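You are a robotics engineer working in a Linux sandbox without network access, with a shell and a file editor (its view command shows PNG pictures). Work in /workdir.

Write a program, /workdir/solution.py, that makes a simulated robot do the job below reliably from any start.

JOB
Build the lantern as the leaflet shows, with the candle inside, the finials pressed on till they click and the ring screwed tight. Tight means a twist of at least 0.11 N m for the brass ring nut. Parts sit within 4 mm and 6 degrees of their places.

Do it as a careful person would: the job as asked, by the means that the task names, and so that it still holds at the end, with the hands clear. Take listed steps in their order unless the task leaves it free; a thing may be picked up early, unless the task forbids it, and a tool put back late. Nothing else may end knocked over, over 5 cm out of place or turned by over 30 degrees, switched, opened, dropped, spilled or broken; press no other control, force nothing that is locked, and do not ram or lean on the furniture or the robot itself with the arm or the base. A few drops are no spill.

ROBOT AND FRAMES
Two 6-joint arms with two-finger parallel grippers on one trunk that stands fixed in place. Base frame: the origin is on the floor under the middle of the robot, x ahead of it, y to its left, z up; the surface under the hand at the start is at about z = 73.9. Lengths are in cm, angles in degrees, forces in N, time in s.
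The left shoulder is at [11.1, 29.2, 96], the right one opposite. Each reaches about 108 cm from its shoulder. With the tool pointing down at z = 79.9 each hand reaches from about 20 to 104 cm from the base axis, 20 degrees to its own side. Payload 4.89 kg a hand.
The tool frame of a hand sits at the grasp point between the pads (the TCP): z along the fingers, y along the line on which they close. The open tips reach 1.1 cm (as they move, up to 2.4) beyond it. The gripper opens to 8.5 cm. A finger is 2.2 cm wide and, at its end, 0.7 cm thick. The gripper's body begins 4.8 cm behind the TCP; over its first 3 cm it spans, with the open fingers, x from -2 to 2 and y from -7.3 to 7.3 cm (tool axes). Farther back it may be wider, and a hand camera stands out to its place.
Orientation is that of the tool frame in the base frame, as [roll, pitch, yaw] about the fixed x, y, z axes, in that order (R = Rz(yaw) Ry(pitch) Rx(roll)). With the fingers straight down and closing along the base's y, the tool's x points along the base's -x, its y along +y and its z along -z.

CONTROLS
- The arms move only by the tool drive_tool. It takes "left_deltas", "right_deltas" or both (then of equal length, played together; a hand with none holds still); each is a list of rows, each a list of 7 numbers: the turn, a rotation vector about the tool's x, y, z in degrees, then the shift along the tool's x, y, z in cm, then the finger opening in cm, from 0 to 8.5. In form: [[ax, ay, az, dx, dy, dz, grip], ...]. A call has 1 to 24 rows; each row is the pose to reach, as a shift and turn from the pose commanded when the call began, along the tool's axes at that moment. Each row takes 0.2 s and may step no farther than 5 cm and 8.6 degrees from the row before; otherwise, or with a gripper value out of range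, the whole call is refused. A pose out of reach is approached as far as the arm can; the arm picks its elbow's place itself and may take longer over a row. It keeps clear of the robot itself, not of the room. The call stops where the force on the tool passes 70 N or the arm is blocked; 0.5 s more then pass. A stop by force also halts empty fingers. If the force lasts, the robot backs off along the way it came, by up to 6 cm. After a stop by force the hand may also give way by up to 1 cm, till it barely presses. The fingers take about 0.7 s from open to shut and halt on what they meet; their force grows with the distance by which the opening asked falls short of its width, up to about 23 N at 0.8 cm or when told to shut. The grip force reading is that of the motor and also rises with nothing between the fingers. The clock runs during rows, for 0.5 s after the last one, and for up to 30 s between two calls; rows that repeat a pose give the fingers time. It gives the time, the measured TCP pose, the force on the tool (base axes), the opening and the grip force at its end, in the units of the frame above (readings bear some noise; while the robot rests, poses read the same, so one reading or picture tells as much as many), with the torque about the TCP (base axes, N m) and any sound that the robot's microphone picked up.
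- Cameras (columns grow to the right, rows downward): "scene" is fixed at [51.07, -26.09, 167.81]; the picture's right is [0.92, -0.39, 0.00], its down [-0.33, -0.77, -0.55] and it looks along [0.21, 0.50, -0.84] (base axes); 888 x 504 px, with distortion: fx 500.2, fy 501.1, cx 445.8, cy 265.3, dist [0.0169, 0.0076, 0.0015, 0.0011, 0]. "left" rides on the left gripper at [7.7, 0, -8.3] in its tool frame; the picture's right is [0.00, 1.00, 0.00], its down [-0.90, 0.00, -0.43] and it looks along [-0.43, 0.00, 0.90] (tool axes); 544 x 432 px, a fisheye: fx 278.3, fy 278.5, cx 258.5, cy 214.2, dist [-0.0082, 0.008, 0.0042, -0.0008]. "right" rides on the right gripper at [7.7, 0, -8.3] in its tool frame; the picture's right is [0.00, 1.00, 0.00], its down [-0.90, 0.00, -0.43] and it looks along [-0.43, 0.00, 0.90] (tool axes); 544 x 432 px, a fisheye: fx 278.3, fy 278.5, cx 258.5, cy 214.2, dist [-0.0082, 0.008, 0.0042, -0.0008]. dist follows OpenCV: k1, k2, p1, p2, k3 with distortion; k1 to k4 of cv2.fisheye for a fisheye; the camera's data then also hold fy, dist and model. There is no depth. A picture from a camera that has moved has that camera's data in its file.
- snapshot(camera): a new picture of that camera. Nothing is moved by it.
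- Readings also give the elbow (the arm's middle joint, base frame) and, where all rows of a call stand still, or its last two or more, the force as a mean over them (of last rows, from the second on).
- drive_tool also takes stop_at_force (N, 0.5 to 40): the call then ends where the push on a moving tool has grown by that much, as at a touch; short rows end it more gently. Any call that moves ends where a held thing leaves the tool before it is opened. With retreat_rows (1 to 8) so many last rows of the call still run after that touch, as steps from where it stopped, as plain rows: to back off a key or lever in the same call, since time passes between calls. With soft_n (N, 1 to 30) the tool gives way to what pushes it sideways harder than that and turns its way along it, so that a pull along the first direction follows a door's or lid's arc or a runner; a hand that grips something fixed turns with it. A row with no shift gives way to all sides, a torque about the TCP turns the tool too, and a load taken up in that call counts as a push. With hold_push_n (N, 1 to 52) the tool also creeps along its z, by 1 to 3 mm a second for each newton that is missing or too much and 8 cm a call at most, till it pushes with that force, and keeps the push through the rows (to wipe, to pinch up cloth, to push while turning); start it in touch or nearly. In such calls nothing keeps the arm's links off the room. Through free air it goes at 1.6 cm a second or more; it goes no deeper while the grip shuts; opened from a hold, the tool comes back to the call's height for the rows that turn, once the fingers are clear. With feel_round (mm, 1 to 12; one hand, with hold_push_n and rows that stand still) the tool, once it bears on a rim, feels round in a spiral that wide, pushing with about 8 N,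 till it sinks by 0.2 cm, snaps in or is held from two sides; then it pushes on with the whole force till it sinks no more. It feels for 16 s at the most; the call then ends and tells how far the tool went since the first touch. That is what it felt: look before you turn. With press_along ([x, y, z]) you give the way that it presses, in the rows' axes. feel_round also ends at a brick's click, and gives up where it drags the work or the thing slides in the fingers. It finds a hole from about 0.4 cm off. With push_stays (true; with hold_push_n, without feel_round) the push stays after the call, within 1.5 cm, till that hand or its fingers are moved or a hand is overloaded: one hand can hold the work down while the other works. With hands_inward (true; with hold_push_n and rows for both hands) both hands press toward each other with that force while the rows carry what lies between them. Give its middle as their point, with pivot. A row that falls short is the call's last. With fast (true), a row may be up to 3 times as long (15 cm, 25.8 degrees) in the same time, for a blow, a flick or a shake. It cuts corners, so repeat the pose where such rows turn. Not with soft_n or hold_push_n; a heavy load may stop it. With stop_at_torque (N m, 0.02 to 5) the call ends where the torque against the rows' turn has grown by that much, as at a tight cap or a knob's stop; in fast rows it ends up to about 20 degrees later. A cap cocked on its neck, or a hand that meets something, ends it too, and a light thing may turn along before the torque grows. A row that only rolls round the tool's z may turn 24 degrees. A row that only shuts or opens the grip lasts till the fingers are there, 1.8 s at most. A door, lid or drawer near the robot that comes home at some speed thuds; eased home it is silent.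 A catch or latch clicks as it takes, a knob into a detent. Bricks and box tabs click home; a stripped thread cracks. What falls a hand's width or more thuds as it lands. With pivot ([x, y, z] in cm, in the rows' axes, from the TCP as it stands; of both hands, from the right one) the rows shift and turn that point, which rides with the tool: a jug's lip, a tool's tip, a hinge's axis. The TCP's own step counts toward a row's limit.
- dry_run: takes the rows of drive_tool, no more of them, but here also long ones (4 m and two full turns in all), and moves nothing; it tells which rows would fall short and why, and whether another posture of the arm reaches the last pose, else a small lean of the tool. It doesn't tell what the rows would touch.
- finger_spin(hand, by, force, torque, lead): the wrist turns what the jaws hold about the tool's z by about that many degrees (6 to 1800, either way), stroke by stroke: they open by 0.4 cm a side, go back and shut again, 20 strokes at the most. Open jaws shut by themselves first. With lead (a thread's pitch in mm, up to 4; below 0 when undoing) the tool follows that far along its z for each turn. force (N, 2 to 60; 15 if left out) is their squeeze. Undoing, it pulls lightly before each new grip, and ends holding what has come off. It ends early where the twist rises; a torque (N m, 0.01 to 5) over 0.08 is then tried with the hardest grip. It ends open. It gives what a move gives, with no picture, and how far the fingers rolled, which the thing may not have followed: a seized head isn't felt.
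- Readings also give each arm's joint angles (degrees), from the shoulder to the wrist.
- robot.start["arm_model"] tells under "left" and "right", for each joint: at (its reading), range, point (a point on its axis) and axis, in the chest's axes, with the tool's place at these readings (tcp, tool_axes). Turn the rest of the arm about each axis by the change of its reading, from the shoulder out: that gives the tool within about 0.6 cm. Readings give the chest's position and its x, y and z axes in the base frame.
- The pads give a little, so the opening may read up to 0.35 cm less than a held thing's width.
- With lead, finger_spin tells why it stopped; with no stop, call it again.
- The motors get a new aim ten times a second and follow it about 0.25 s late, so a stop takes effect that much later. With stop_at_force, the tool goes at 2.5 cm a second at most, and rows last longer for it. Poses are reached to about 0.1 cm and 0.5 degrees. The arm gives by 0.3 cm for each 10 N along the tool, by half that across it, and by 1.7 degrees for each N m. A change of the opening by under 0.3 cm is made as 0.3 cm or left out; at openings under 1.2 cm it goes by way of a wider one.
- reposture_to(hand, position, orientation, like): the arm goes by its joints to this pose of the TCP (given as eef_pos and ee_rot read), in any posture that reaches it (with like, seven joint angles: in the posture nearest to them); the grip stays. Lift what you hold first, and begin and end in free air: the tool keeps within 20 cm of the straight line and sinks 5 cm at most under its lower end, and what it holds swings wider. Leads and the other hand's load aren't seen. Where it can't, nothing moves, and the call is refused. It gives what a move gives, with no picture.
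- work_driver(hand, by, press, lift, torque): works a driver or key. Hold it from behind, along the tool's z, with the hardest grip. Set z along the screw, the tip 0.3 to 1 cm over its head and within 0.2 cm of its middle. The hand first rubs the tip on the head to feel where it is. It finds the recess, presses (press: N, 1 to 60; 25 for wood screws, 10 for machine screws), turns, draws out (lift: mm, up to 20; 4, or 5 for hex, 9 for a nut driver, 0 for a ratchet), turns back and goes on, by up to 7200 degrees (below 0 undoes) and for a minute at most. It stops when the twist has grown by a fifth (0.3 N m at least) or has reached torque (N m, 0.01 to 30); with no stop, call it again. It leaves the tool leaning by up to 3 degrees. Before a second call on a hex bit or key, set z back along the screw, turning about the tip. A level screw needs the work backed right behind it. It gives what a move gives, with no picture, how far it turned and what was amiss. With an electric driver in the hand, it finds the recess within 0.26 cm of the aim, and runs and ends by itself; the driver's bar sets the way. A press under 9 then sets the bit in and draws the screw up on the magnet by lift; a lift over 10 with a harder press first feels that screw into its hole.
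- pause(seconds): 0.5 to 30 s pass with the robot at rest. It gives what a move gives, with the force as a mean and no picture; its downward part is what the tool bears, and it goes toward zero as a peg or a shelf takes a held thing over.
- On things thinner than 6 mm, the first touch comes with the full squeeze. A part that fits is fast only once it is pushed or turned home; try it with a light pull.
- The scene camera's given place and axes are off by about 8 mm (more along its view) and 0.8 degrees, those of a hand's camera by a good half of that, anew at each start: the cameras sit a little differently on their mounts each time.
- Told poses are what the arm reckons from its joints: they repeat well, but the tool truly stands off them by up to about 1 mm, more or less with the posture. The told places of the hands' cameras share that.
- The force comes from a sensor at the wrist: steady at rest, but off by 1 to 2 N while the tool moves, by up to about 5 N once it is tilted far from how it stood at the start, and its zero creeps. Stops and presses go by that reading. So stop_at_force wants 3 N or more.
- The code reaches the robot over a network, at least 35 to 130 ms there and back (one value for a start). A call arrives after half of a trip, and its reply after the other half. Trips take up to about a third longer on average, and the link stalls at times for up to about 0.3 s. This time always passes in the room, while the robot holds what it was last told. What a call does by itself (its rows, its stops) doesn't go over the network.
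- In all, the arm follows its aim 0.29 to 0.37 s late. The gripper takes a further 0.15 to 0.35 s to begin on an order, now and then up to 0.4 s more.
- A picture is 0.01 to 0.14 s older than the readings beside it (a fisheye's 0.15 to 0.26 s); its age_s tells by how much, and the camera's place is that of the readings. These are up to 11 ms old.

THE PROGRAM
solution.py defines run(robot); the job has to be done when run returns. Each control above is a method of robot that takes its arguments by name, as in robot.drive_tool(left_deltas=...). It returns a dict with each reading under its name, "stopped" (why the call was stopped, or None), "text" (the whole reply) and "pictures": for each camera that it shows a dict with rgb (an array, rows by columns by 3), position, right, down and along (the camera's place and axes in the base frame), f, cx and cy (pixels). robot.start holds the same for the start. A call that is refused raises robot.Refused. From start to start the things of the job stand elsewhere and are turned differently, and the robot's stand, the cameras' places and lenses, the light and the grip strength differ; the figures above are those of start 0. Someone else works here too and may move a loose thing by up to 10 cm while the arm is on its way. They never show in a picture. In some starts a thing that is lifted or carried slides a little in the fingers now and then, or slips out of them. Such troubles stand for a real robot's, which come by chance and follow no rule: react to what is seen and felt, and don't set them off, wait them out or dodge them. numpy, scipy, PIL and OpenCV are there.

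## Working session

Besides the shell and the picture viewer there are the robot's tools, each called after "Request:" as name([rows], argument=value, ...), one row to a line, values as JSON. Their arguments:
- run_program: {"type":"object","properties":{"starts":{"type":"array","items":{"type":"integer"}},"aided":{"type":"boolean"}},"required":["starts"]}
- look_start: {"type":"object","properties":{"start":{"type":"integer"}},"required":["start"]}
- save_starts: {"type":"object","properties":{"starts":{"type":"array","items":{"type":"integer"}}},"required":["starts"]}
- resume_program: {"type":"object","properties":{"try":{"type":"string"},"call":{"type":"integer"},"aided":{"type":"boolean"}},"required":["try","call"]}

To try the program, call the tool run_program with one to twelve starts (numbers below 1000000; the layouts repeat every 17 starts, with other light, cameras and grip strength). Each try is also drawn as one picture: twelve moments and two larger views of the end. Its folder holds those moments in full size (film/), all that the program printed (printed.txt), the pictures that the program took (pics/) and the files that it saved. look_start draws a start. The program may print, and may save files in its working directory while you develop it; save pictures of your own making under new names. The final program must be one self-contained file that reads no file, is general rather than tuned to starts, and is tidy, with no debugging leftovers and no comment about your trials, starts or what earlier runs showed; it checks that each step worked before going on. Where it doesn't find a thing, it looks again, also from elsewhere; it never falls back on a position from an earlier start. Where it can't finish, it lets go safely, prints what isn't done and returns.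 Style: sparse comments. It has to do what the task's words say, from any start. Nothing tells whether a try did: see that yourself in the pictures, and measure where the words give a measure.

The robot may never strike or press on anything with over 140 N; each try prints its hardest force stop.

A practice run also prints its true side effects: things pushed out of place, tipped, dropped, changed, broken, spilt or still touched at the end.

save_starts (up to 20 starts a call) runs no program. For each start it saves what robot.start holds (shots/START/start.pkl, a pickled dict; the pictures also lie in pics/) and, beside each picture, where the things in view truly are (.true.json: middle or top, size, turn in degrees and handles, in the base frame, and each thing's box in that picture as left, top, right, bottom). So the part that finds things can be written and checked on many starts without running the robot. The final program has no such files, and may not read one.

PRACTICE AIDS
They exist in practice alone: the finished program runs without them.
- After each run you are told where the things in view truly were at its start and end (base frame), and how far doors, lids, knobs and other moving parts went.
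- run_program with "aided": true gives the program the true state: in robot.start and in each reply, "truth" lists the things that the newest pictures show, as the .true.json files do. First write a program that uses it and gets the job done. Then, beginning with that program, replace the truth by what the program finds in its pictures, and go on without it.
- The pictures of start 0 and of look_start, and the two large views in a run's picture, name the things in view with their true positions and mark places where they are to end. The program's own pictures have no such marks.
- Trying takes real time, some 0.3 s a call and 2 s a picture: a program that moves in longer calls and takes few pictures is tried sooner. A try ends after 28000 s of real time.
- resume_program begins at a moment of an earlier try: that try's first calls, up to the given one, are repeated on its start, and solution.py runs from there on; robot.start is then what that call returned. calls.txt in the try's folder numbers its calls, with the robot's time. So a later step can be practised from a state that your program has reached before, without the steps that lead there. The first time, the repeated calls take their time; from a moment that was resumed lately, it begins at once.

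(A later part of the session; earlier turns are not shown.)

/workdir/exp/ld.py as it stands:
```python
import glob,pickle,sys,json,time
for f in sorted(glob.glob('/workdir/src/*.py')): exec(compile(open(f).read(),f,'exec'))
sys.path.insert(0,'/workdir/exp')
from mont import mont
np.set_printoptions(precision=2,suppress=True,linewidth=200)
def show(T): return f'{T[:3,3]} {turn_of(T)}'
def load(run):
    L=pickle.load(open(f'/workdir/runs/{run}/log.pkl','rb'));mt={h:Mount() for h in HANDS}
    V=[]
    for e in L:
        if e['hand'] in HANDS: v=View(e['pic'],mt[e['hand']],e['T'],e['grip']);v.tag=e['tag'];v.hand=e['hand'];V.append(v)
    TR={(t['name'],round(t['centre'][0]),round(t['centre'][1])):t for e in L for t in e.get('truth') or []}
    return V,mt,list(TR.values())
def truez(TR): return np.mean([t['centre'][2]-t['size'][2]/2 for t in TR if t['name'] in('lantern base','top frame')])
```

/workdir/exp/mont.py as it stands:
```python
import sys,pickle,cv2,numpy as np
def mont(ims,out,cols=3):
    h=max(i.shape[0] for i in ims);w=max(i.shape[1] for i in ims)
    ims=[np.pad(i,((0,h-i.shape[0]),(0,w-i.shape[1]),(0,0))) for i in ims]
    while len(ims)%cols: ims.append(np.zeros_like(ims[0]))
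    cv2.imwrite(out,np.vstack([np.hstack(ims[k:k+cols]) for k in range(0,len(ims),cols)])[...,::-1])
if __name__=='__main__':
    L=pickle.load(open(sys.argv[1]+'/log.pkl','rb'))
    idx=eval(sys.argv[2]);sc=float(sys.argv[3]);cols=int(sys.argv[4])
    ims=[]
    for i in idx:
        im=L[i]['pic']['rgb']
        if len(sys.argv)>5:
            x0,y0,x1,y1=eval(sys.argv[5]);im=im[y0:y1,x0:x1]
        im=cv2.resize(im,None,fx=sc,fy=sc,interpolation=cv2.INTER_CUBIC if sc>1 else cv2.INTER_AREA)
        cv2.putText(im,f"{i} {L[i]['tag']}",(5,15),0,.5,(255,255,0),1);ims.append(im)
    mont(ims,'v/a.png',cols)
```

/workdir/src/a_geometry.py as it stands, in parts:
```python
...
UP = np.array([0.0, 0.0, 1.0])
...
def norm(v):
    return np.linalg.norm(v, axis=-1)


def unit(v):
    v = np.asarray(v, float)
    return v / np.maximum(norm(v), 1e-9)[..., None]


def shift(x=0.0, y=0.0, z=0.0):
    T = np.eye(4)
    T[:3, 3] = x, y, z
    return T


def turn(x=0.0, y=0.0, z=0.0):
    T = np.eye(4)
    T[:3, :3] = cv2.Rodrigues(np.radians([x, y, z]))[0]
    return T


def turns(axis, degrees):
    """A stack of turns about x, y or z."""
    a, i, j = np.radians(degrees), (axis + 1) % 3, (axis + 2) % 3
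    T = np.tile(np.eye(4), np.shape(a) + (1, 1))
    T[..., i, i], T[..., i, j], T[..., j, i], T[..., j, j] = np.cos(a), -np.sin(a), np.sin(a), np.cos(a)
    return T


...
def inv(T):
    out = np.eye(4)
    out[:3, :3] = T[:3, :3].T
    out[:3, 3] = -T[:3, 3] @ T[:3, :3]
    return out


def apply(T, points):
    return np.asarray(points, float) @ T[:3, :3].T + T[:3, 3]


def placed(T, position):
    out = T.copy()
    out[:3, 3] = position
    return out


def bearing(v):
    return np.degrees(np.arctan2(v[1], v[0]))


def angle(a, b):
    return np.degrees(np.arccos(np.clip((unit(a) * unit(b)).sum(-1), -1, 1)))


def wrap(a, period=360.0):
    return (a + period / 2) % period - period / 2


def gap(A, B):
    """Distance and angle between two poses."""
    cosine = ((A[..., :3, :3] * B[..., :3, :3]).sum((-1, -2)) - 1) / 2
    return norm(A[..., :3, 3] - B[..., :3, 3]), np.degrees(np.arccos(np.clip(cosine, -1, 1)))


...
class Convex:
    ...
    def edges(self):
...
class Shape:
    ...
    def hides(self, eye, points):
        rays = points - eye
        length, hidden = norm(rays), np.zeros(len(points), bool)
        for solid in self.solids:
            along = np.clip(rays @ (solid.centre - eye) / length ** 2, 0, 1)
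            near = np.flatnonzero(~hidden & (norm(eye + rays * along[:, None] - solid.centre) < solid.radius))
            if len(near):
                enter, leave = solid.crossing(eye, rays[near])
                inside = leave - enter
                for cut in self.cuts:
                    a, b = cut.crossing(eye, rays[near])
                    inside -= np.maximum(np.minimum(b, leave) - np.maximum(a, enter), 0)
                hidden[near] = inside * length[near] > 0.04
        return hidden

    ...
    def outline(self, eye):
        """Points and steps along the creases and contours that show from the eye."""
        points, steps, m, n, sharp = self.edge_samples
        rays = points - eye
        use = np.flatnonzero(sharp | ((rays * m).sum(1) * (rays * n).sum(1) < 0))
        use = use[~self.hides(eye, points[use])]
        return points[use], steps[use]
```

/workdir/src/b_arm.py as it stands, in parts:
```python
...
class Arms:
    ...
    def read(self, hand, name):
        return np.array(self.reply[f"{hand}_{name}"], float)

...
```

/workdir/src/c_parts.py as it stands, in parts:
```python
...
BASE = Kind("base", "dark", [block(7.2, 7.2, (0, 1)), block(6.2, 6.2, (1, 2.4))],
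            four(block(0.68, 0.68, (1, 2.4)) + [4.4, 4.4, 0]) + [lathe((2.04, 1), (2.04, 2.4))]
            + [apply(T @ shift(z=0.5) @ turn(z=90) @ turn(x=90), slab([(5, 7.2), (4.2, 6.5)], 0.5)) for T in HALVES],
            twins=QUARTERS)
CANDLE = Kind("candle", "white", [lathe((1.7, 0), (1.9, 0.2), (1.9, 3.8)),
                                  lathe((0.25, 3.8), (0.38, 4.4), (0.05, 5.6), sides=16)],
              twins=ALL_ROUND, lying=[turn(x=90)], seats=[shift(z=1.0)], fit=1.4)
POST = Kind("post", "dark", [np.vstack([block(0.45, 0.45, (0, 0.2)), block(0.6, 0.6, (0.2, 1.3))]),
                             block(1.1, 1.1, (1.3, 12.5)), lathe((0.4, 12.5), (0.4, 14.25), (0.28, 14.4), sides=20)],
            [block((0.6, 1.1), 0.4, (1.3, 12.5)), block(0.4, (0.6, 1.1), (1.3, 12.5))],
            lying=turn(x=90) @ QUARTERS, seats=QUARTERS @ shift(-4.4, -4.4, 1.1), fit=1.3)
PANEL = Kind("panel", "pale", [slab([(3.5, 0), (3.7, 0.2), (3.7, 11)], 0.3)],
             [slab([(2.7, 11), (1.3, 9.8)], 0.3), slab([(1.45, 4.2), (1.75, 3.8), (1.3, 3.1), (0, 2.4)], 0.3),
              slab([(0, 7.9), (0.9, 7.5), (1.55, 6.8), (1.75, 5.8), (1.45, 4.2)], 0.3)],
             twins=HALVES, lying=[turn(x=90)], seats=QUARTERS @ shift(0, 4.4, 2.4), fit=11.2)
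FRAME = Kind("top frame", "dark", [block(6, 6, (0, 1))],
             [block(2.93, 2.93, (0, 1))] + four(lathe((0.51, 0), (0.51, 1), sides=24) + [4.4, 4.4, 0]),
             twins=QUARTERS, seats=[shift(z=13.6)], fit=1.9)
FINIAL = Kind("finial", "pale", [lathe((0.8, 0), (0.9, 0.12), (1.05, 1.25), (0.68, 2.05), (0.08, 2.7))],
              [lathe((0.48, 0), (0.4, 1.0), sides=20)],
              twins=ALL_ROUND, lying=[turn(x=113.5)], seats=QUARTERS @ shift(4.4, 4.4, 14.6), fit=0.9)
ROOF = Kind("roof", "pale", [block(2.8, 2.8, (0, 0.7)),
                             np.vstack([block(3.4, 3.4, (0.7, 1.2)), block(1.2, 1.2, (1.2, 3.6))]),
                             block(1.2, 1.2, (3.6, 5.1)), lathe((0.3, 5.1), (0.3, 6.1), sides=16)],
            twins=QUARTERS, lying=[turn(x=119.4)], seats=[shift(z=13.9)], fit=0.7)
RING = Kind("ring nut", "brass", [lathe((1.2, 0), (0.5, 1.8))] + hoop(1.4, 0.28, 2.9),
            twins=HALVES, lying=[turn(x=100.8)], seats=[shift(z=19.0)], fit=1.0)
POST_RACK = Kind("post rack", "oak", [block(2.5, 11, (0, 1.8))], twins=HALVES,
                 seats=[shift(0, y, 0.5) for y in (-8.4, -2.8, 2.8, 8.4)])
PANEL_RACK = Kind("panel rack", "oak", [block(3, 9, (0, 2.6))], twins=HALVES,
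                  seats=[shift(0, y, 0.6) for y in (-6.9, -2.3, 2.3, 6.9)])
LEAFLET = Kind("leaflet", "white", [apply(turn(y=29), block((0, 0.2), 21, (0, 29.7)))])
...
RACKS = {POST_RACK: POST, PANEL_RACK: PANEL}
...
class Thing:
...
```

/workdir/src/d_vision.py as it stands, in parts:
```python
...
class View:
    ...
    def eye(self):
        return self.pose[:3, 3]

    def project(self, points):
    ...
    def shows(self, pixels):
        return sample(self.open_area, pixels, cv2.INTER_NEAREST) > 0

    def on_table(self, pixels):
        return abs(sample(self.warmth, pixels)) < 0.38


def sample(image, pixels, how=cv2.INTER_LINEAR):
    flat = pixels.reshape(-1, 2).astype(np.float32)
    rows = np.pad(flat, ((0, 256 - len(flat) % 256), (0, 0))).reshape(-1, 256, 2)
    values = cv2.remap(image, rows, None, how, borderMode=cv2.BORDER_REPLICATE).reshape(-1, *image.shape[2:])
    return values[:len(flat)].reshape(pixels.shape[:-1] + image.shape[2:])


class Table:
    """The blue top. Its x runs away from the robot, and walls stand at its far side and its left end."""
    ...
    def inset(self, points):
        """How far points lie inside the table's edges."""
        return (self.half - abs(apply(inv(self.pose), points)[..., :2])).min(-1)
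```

View /workdir/v/a.png

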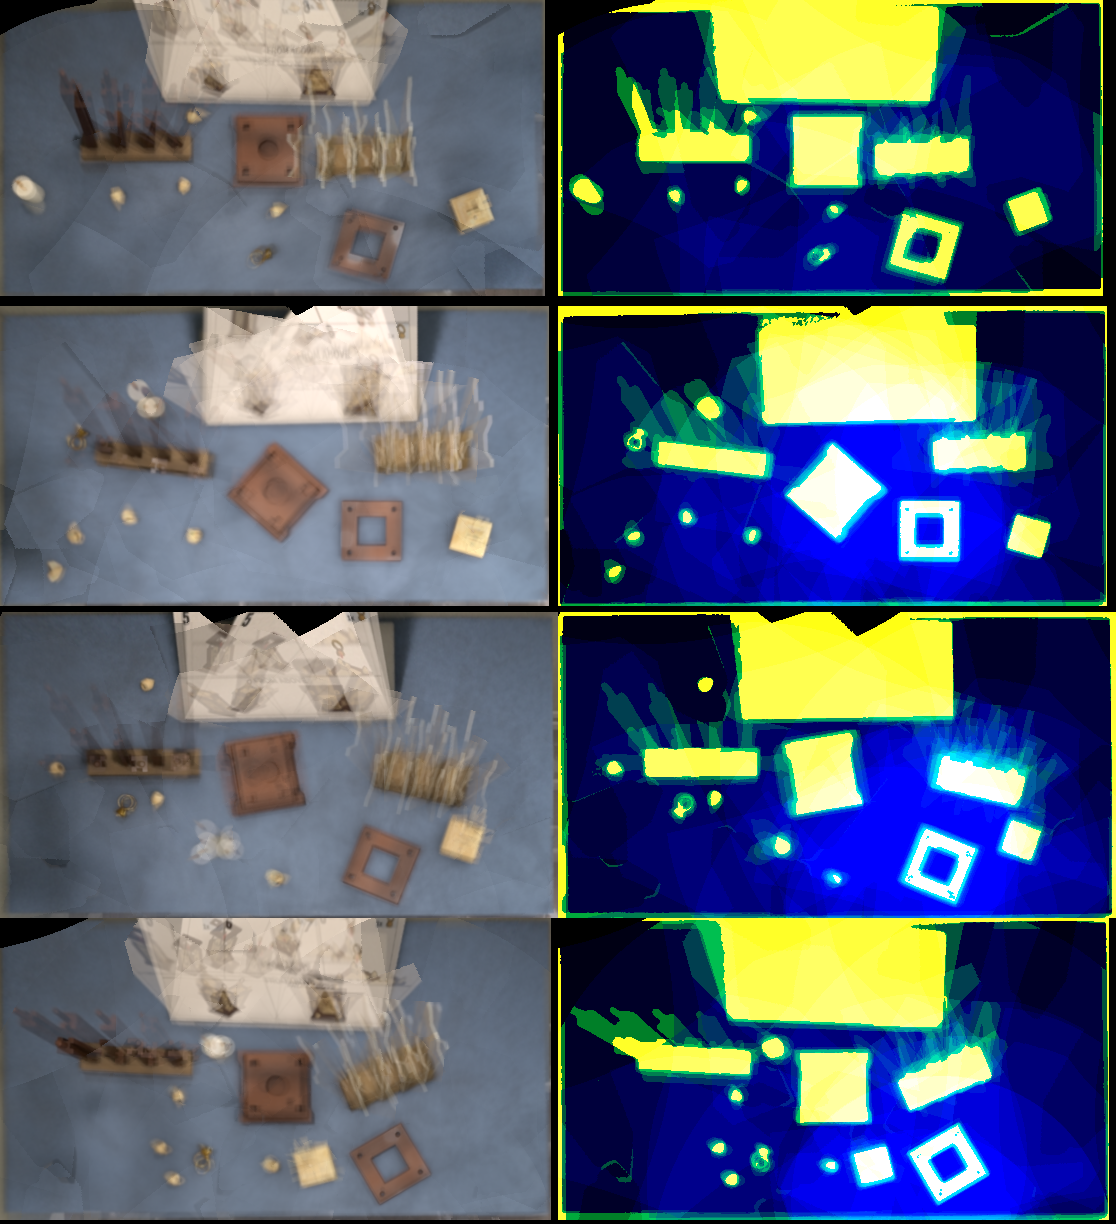

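```bash
cd /workdir && python3 - <<'E'
s=open('src/a_geometry.py').read()
s=s.replace('''        """Points and steps along the creases and contours that show from the eye."""
        points, steps, m, n, sharp = self.edge_samples
        rays = points - eye
        use = np.flatnonzero(sharp | ((rays * m).sum(1) * (rays * n).sum(1) < 0))
        use = use[~self.hides(eye, points[use])]
        return points[use], steps[use]''','''        """Points and steps along the creases and contours that show from the eye, the solid to their right."""
        points, steps, m, n, sharp = self.edge_samples
        rays = points - eye
        use = np.flatnonzero(sharp | ((rays * m).sum(1) * (rays * n).sum(1) < 0))
        use = use[~self.hides(eye, points[use])]
        sense = np.where((np.cross(steps[use], rays[use]) * (m + n)[use]).sum(1) > 0, 1, -1)
        return points[use], steps[use] * sense[:, None]''')
s=s.replace('''        length, hidden = norm(rays), np.zeros(len(points), bool)
        for solid in self.solids:
            along = np.clip(rays @ (solid.centre - eye) / length ** 2, 0, 1)
            near = np.flatnonzero(~hidden & (norm(eye + rays * along[:, None] - solid.centre) < solid.radius))
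''','''        length, hidden = norm(rays), np.zeros(len(points), bool)

        def passing(body):
            along = np.clip(rays @ (body.centre - eye) / length ** 2, 0, 1)
            return norm(eye + rays * along[:, None] - body.centre) < body.radius

        for solid in self.solids if passing(self).any() else ():
            near = np.flatnonzero(~hidden & passing(solid))
''')
open('src/a_geometry.py','w').write(s)
E
cat >> src/d_vision.py <<'E'


class Edges:
    """The edges of a thing that should show in a view, and where the picture has them."""

    def __init__(self, view, thing, others=()):
        self.view, self.thing = view, thing
        points, steps = thing.kind.shape.outline(apply(inv(thing.pose), view.eye))
        world = apply(thing.pose, points)
        use = np.flatnonzero(view.shows(view.project(world)))
        for other in others:
            if other is not thing:
                use = use[~other.hides(view.eye, world[use])]
        self.points, self.steps = points[use], steps[use]

    def search(self, reach):
        view, pose = self.view, self.thing.pose
        self.world = apply(pose, self.points)
        self.pixels = view.project(self.world)
        along = (view.project(apply(pose, self.points + self.steps / 100)) - self.pixels) * 100
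        self.across, self.length = unit(along)[:, ::-1] * [1, -1], np.minimum(norm(along) / 3, 1)
        offsets = np.arange(-reach - 1, reach + 1.1, 0.5)
        profile = sample(view.balanced, self.pixels[:, None] + self.across[:, None] * offsets[:, None], cv2.INTER_CUBIC)
        profile = np.maximum(profile, 0)
        change = profile[:, 2:] - profile[:, :-2]
        slope = norm(change * [0.6, 0.8, 1]) * 116 / (profile.mean((1, 2))[:, None] + 0.003) ** 0.545
        if self.thing.kind in UNMIXING:
            # Shading misleads on round things; the table's share of a pixel does not.
            mix = [-UNMIXING[self.thing.kind], 0, 1]
            level = np.maximum((profile @ mix).max(1), 0)[:, None]
            backed = view.on_table(self.pixels + self.across * (reach + 1))
            slope[backed] = (change @ mix * 200 / (level + 0.003) ** 0.545)[backed]
        middle = slope[:, 1:-1]
        peaks = (middle >= slope[:, 2:]) & (middle > slope[:, :-2]) & (middle > 6)
        merit = np.sqrt(peaks * abs(middle)) * np.exp(-(offsets[2:-2] / reach) ** 2)
        best = merit.argmax(1)
        before, peak, after = (slope[np.arange(len(best)), best + k] for k in range(3))
        self.miss = offsets[best + 2] + np.clip(0.25 * (before - after) / np.minimum(before - 2 * peak + after, -1e-6), -1, 1)
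        self.weight = self.length * peaks.any(1) * np.minimum(peak / 25, 1) ** 2
        return self

    def rates(self, frame):
        """Pixels across the edges for each cm and degree that the thing moves in a frame."""
        probes = self.view.project(self.world[:, None] + np.eye(3) / 1000) - self.pixels[:, None]
        slope = (probes * self.across[:, None]).sum(-1) * 1000
        return np.c_[slope @ frame[:3, :3], np.radians(np.cross(self.world - frame[:3, 3], slope)) @ frame[:3, :3]]


class Play:
    """Things, or a camera's mount, that may shift and turn together in a frame, by about these cm and degrees."""

    def __init__(self, movers, spread, frame=None):
        self.movers, self.spread, self.total = movers, np.array(spread) + 1e-4, np.zeros(6)
        self.frame = shift(*movers[0].centre) if frame is None else frame

    def rates(self, edges):
        if edges.view.mount in self.movers:
            return -edges.rates(edges.view.pose)
        return edges.rates(self.frame) if edges.thing in self.movers else np.zeros((len(edges.points), 6))

    def move(self, step):
        self.total += step
        for mover in self.movers:
            mover.pose = self.frame @ shift(*step[:3]) @ turn(*step[3:]) @ inv(self.frame) @ mover.pose


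def sliding(*things):
    return Play(things, [1, 1, 0, 0, 0, 20])


def fit(views, things, plays, others=(), reaches=(8, 5, 3, 2, 2)):
    """Moves what has play till the things' edges lie on those in the pictures; gives how well each thing's do."""
    prior = np.hstack([play.spread for play in plays]) ** -2.0
    for count, reach in enumerate(reaches):
        if count % 2 == 0:
            found = [Edges(view, thing, others) for view in views for thing in things]
        found = [edges.search(reach) for edges in found if len(edges.points) > 5]
        if not found:
            break
        rates = np.vstack([np.hstack([play.rates(edges) for play in plays]) for edges in found])
        miss, weight = np.hstack([e.miss for e in found]), np.hstack([e.weight for e in found])
        total, step = np.hstack([play.total for play in plays]), np.zeros(len(prior))
        for scale in reach * np.array([0.6, 0.45, 0.35, 0.3, 0.25, 0.25]):
            trusted = rates.T * (weight / (1 + ((miss - rates @ step) / scale) ** 2) ** 2)
            step = np.linalg.solve(trusted @ rates + np.diag(prior), trusted @ miss - prior * total)
        for play, part in zip(plays, step.reshape(-1, 6)):
            play.move(part)
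    return [support([edges for edges in found if edges.thing is thing]) for thing in things]


def support(found):
    """The share of the expected edges that is there."""
    found = [edges.search(2) for edges in found if len(edges.points) > 5]
    return sum(e.length @ ((e.weight > 0) & (abs(e.miss) < 1.2)) for e in found) / (sum(e.length.sum() for e in found) + 1)
E
sed -i 's/^RACKS = /UNMIXING = {CANDLE: 0.5, FINIAL: 0.25, RING: 0.08}\nRACKS = /' src/c_parts.py
cat > src/e_chart.py <<'E'


class Chart:
    """The table from above: where no view sees the blue top, and in which colour."""
    CELL = 0.25

    def __init__(self, views, table):
        self.table, (x, y) = table, table.half
        cells = np.dstack(np.mgrid[-x:x:self.CELL, -y:y:self.CELL])
        self.points = apply(table.pose, np.pad(cells, ((0, 0), (0, 0), (0, 1)), constant_values=0.8))
        seen, covered, self.colour = 1e-3, 0, 0
        for view in views:
            pixels = view.project(self.points)
            weight = view.shows(pixels) * np.clip((58 - angle(view.eye - self.points, UP)) / 15, 0, 1)
            seen, covered = seen + weight, covered + weight * ~view.on_table(pixels)
            self.colour = self.colour + sample(view.balanced, pixels) * weight[..., None]
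        self.covered = ((covered / seen) ** 3 * (table.inset(self.points) > 0.6)).astype(np.float32)

    @staticmethod
    @functools.cache
    def stencils(kind, rest):
        shape, pose, cell = kind.shape, kind.rests[rest], Chart.CELL
        pose = shift(*-apply(pose, shape.centre)[:2]) @ pose
        half = int((shape.radius + 1.5) / cell)
        period = 360 if rest or kind is LEAFLET else 180 if kind is BASE else 360 / len(kind.twins)
        out = []
        for T in turns(2, np.arange(0, period, 3 if shape.radius > 4 else 15.0)) @ pose:
            mask = np.zeros((2 * half + 1,) * 2, np.uint8)
            through = [cut for cut in shape.cuts if kind in (FRAME, PANEL)]
            for piece in shape.solids + through:
                corners = (apply(T, piece.corners)[:, 1::-1] / cell + half) * 16
                cv2.fillConvexPoly(mask, cv2.convexHull(corners.astype(np.int32)), int(piece not in through), shift=4)
            away = ndimage.distance_transform_edt(1 - mask)
            band = (away > 0) & (away < 4.5)
            out.append((T, mask > 0, away < 2.5, (mask / mask.sum() - band / band.sum()).astype(np.float32)))
        return out

    def match(self, kind):
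        """The best place for a thing of this kind: merit, pose and the cells that it explains."""
        best = (0, None, None)
        for rest in range(kind in (POST, PANEL), len(kind.rests)):
            for T, mask, claim, kernel in self.stencils(kind, rest):
                merit = cv2.filter2D(self.covered, -1, kernel, borderType=cv2.BORDER_CONSTANT)
                at = np.unravel_index(merit.argmax(), merit.shape)
                if merit[at] > best[0]:
                    cells = tuple(np.clip(np.argwhere(claim) + at - len(claim) // 2, 0, np.array(merit.shape) - 1).T)
                    best = merit[at], placed(self.table.pose, self.points[at] - 0.8 * UP) @ T, cells
        return best
E
cat > exp/t7.py <<'E'
exec(open('exp/ld.py').read())
NM={BASE:'lantern base',FRAME:'top frame',ROOF:'lantern roof',CANDLE:'battery candle',FINIAL:'pointed finial',POST:'grooved post',PANEL:'lantern panel'}
def err(t,TR):
    c=[x for x in TR if x['name']==NM.get(t.kind)]
    if not c: return ''
    x=min(c,key=lambda x:norm(x['centre']-t.centre));return f"{t.centre-x['centre']} {wrap(bearing(t.pose[:3,0])-x['yaw'],90):.1f}"
for s in eval(sys.argv[1]):
    V,mt,TR=load(f'017_start{s}');t0=time.time();t=Table(V,74.);ch=Chart(V,t);T={};print('START',s,time.time()-t0)
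    for k in(LEAFLET,BASE,POST_RACK,PANEL_RACK,FRAME,ROOF):
        m,P,c=ch.match(k);ch.covered[c]=0;T[k]=Thing(k,P);print(k.name,round(m,2),err(T[k],TR),round(time.time()-t0,1))
    an=[T[k] for k in(BASE,FRAME,ROOF)];allt=list(T.values())+[Thing(p,T[k].pose@S) for k,p in RACKS.items() for S in k.seats]
    pl=[sliding(a) for a in an]+[Play([m],[.6]*6,np.eye(4)) for m in mt.values()]+[Play(allt+[t],[0,0,2,0,0,0],np.eye(4))]
    print(fit(V,an,pl,allt,(10,7,5,3,2,2)),t.height-truez(TR),[show(m.pose) for m in mt.values()],[err(a,TR) for a in an],round(time.time()-t0,1))
    t=Table(V,t.height);ch=Chart(V,t)
    for k in(LEAFLET,BASE,POST_RACK,PANEL_RACK,FRAME,ROOF,CANDLE,RING,FINIAL,FINIAL,FINIAL,FINIAL,FINIAL):
        m,P,c=ch.match(k);col=(ch.colour[c]*ch.covered[c][:,None]**2).sum(0);ch.covered[c]=0;a=Thing(k,P);e0=err(a,TR)
        q=fit(V,[a],[sliding(a)],[o for o in allt if o.kind is not k],(4,3,2,2));print(k.name,round(m,2),np.log(col[:2]/col[1:]),e0,'->',err(a,TR),np.round(q,2),np.round(gap(P,a.pose),1),round(a.pose[2,2],1),round(time.time()-t0,1))
E
python3 exp/t7.py "(18,24)"
```

```text
START 18 0.47930192947387695
leaflet 0.52  1.2
base 0.48 [  7.72 -25.24   0.6 ] -0.5 1.4
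post rack 0.67  1.5
panel rack 0.54  1.8
top frame 0.69 [-0.04 -0.15  0.6 ] 0.5 2.0
roof 0.81 [ 0.08 -0.08  0.65] -3.5 2.5
[np.float64(0.34053224543051125), np.float64(0.941567835614003), np.float64(0.8860719321904332)] -0.0724332702000936 ['[ 0.17  0.07 -0.35] [-0.18 -0.4   0.19]', '[ 0.33 -0.37 -0.33] [-0.27  0.34 -0.16]'] ['[  9.84 -25.45  -0.07] -0.8', '[-0.11 -0.02 -0.07] -0.3', '[-0.1  -0.01 -0.02] -0.3'] 2.8
leaflet 0.56 [0.7  0.77]  ->  [0.22] [0.1 0.1] 1.0 3.9
base 0.58 [0.69 0.5 ] [-27.51  -3.82  -0.07] -30.2 -> [-27.56  -3.71  -0.07] -30.2 [0.21] [0.1 0.1] 1.0 4.2
post rack 0.59 [0.75 0.95]  ->  [0.97] [0.3 0.1] 1.0 4.4
panel rack 0.48 [0.43 0.54]  ->  [0.27] [0.1 0.5] 1.0 4.7
top frame 0.34 [0.41 0.53] [ 35.99 -22.16  -0.07] 12.8 -> [ 35.94 -22.17  -0.07] 14.7 [0.53] [0.1 1.9] 1.0 4.9
roof 0.89 [0.53 0.94] [-0.15 -0.12 -0.02] -0.2 -> [-0.1  -0.01 -0.02] -0.3 [0.89] [0.1 0. ] 1.0 5.4
candle 0.68 [0.4  0.61] [ 0.2   0.1  -0.97] 10.7 -> [ 0.49  0.29 -0.97] 9.6 [0.35] [0.3 1.1] 0.0 5.6
ring nut 0.92 [0.49 0.84]  ->  [0.39] [0.2 6.1] 1.0 5.8
finial 0.89 [0.52 0.88] [ 0.01 -0.03  0.05] 22.7 -> [-0.01  0.11  0.05] 17.0 [0.82] [0.1 5.8] -0.4 6.0
finial 0.89 [0.54 0.84] [-0.11 -0.03  0.05] 16.7 -> [0.05 0.1  0.05] 12.6 [0.77] [0.1 4.2] -0.4 6.1
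finial 0.81 [0.54 0.85] [-0.08 -0.    0.05] 0.8 -> [-0.25  0.11  0.05] -9.9 [0.83] [ 0.1 10.7] -0.4 6.2
finial 0.72 [0.56 0.97] [-5.45  7.25  0.05] -24.2 -> [-5.64  7.1   0.05] -5.8 [0.66] [ 0.5 18.5] -0.4 6.3
finial 0.61 [0.85 0.43] [14.74 -3.37  0.05] 7.8 -> [14.95 -3.21  0.05] 6.5 [0.68] [0.3 1.2] -0.4 6.4
START 24 0.756859540939331
leaflet 0.53  1.3
base 0.81 [ 0.4  -0.28 -0.6 ] -0.8 1.5
post rack 0.8  1.7
panel rack 0.77  1.9
top frame 0.77 [-0.1   0.05 -0.6 ] 1.2 2.1
roof 0.85 [ 0.25 -0.35 -0.65] 0.2 2.5
[np.float64(0.8060671409116583), np.float64(0.9751607899636586), np.float64(0.7787714439712787)] 0.03162767640866093 ['[0.03 0.43 0.26] [-0.41  0.19  0.02]', '[-0.02 -0.23 -0.04] [-0.28  0.02 -0.18]'] ['[-0.02 -0.06  0.03] 0.0', '[-0.    0.02  0.03] 0.4', '[ 0.05 -0.04 -0.02] -0.5'] 3.4
leaflet 0.51 [0.41 0.48]  ->  [0.74] [0.4 0.7] 1.0 4.8
base 0.91 [0.95 0.71] [ 0.04 -0.04  0.03] -0.5 -> [-0.02 -0.06  0.03] 0.0 [0.81] [0.1 0.5] 1.0 5.2
post rack 0.84 [0.71 0.82]  ->  [0.86] [0.1 0.3] 1.0 5.4
panel rack 0.68 [0.41 0.5 ]  ->  [0.24] [0.4 3. ] 1.0 5.7
top frame 0.8 [0.83 0.59] [ 0.14 -0.06  0.03] 1.5 -> [-0.    0.02  0.03] 0.4 [0.98] [0.2 1.1] 1.0 6.0
roof 0.9 [0.56 0.94] [ 0.07  0.07 -0.02] -2.5 -> [ 0.05 -0.04 -0.02] -0.5 [0.78] [0.1 2. ] 1.0 6.5
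candle 0.84 [0.33 0.44] [-0.03 -0.03 -0.07] -19.5 -> [-0.02 -0.04 -0.07] -27.2 [0.81] [0.  7.7] 1.0 6.7
ring nut 0.9 [0.53 0.83]  ->  [0.45] [0.1 4.2] 1.0 6.9
finial 0.93 [0.48 0.85] [-0.11 -0.11  0.05] -18.5 -> [-0.15  0.06  0.05] -13.9 [0.74] [0.1 4.6] -0.4 7.1
finial 0.93 [0.56 0.86] [-0.01 -0.    0.05] -17.5 -> [-0.14 -0.12  0.05] -17.1 [0.76] [0.2 0.4] -0.4 7.2
finial 0.86 [0.61 0.91] [ 0.12 -0.73  0.05] -28.5 -> [ 0.02 -0.82  0.05] -35.6 [0.73] [0.1 7.1] -0.4 7.3
finial 0.73 [0.63 1.15] [-2.    6.89  0.48] -41.5 -> [-2.19  6.88  0.48] -40.7 [0.7] [0.2 0.8] 1.0 7.5
finial 0.51 [0.4  0.49] [ 11.09 -25.05   0.05] 27.5 -> [ 11.09 -25.05   0.05] 27.5 [0.] [0. 0.] -0.4 7.6
```

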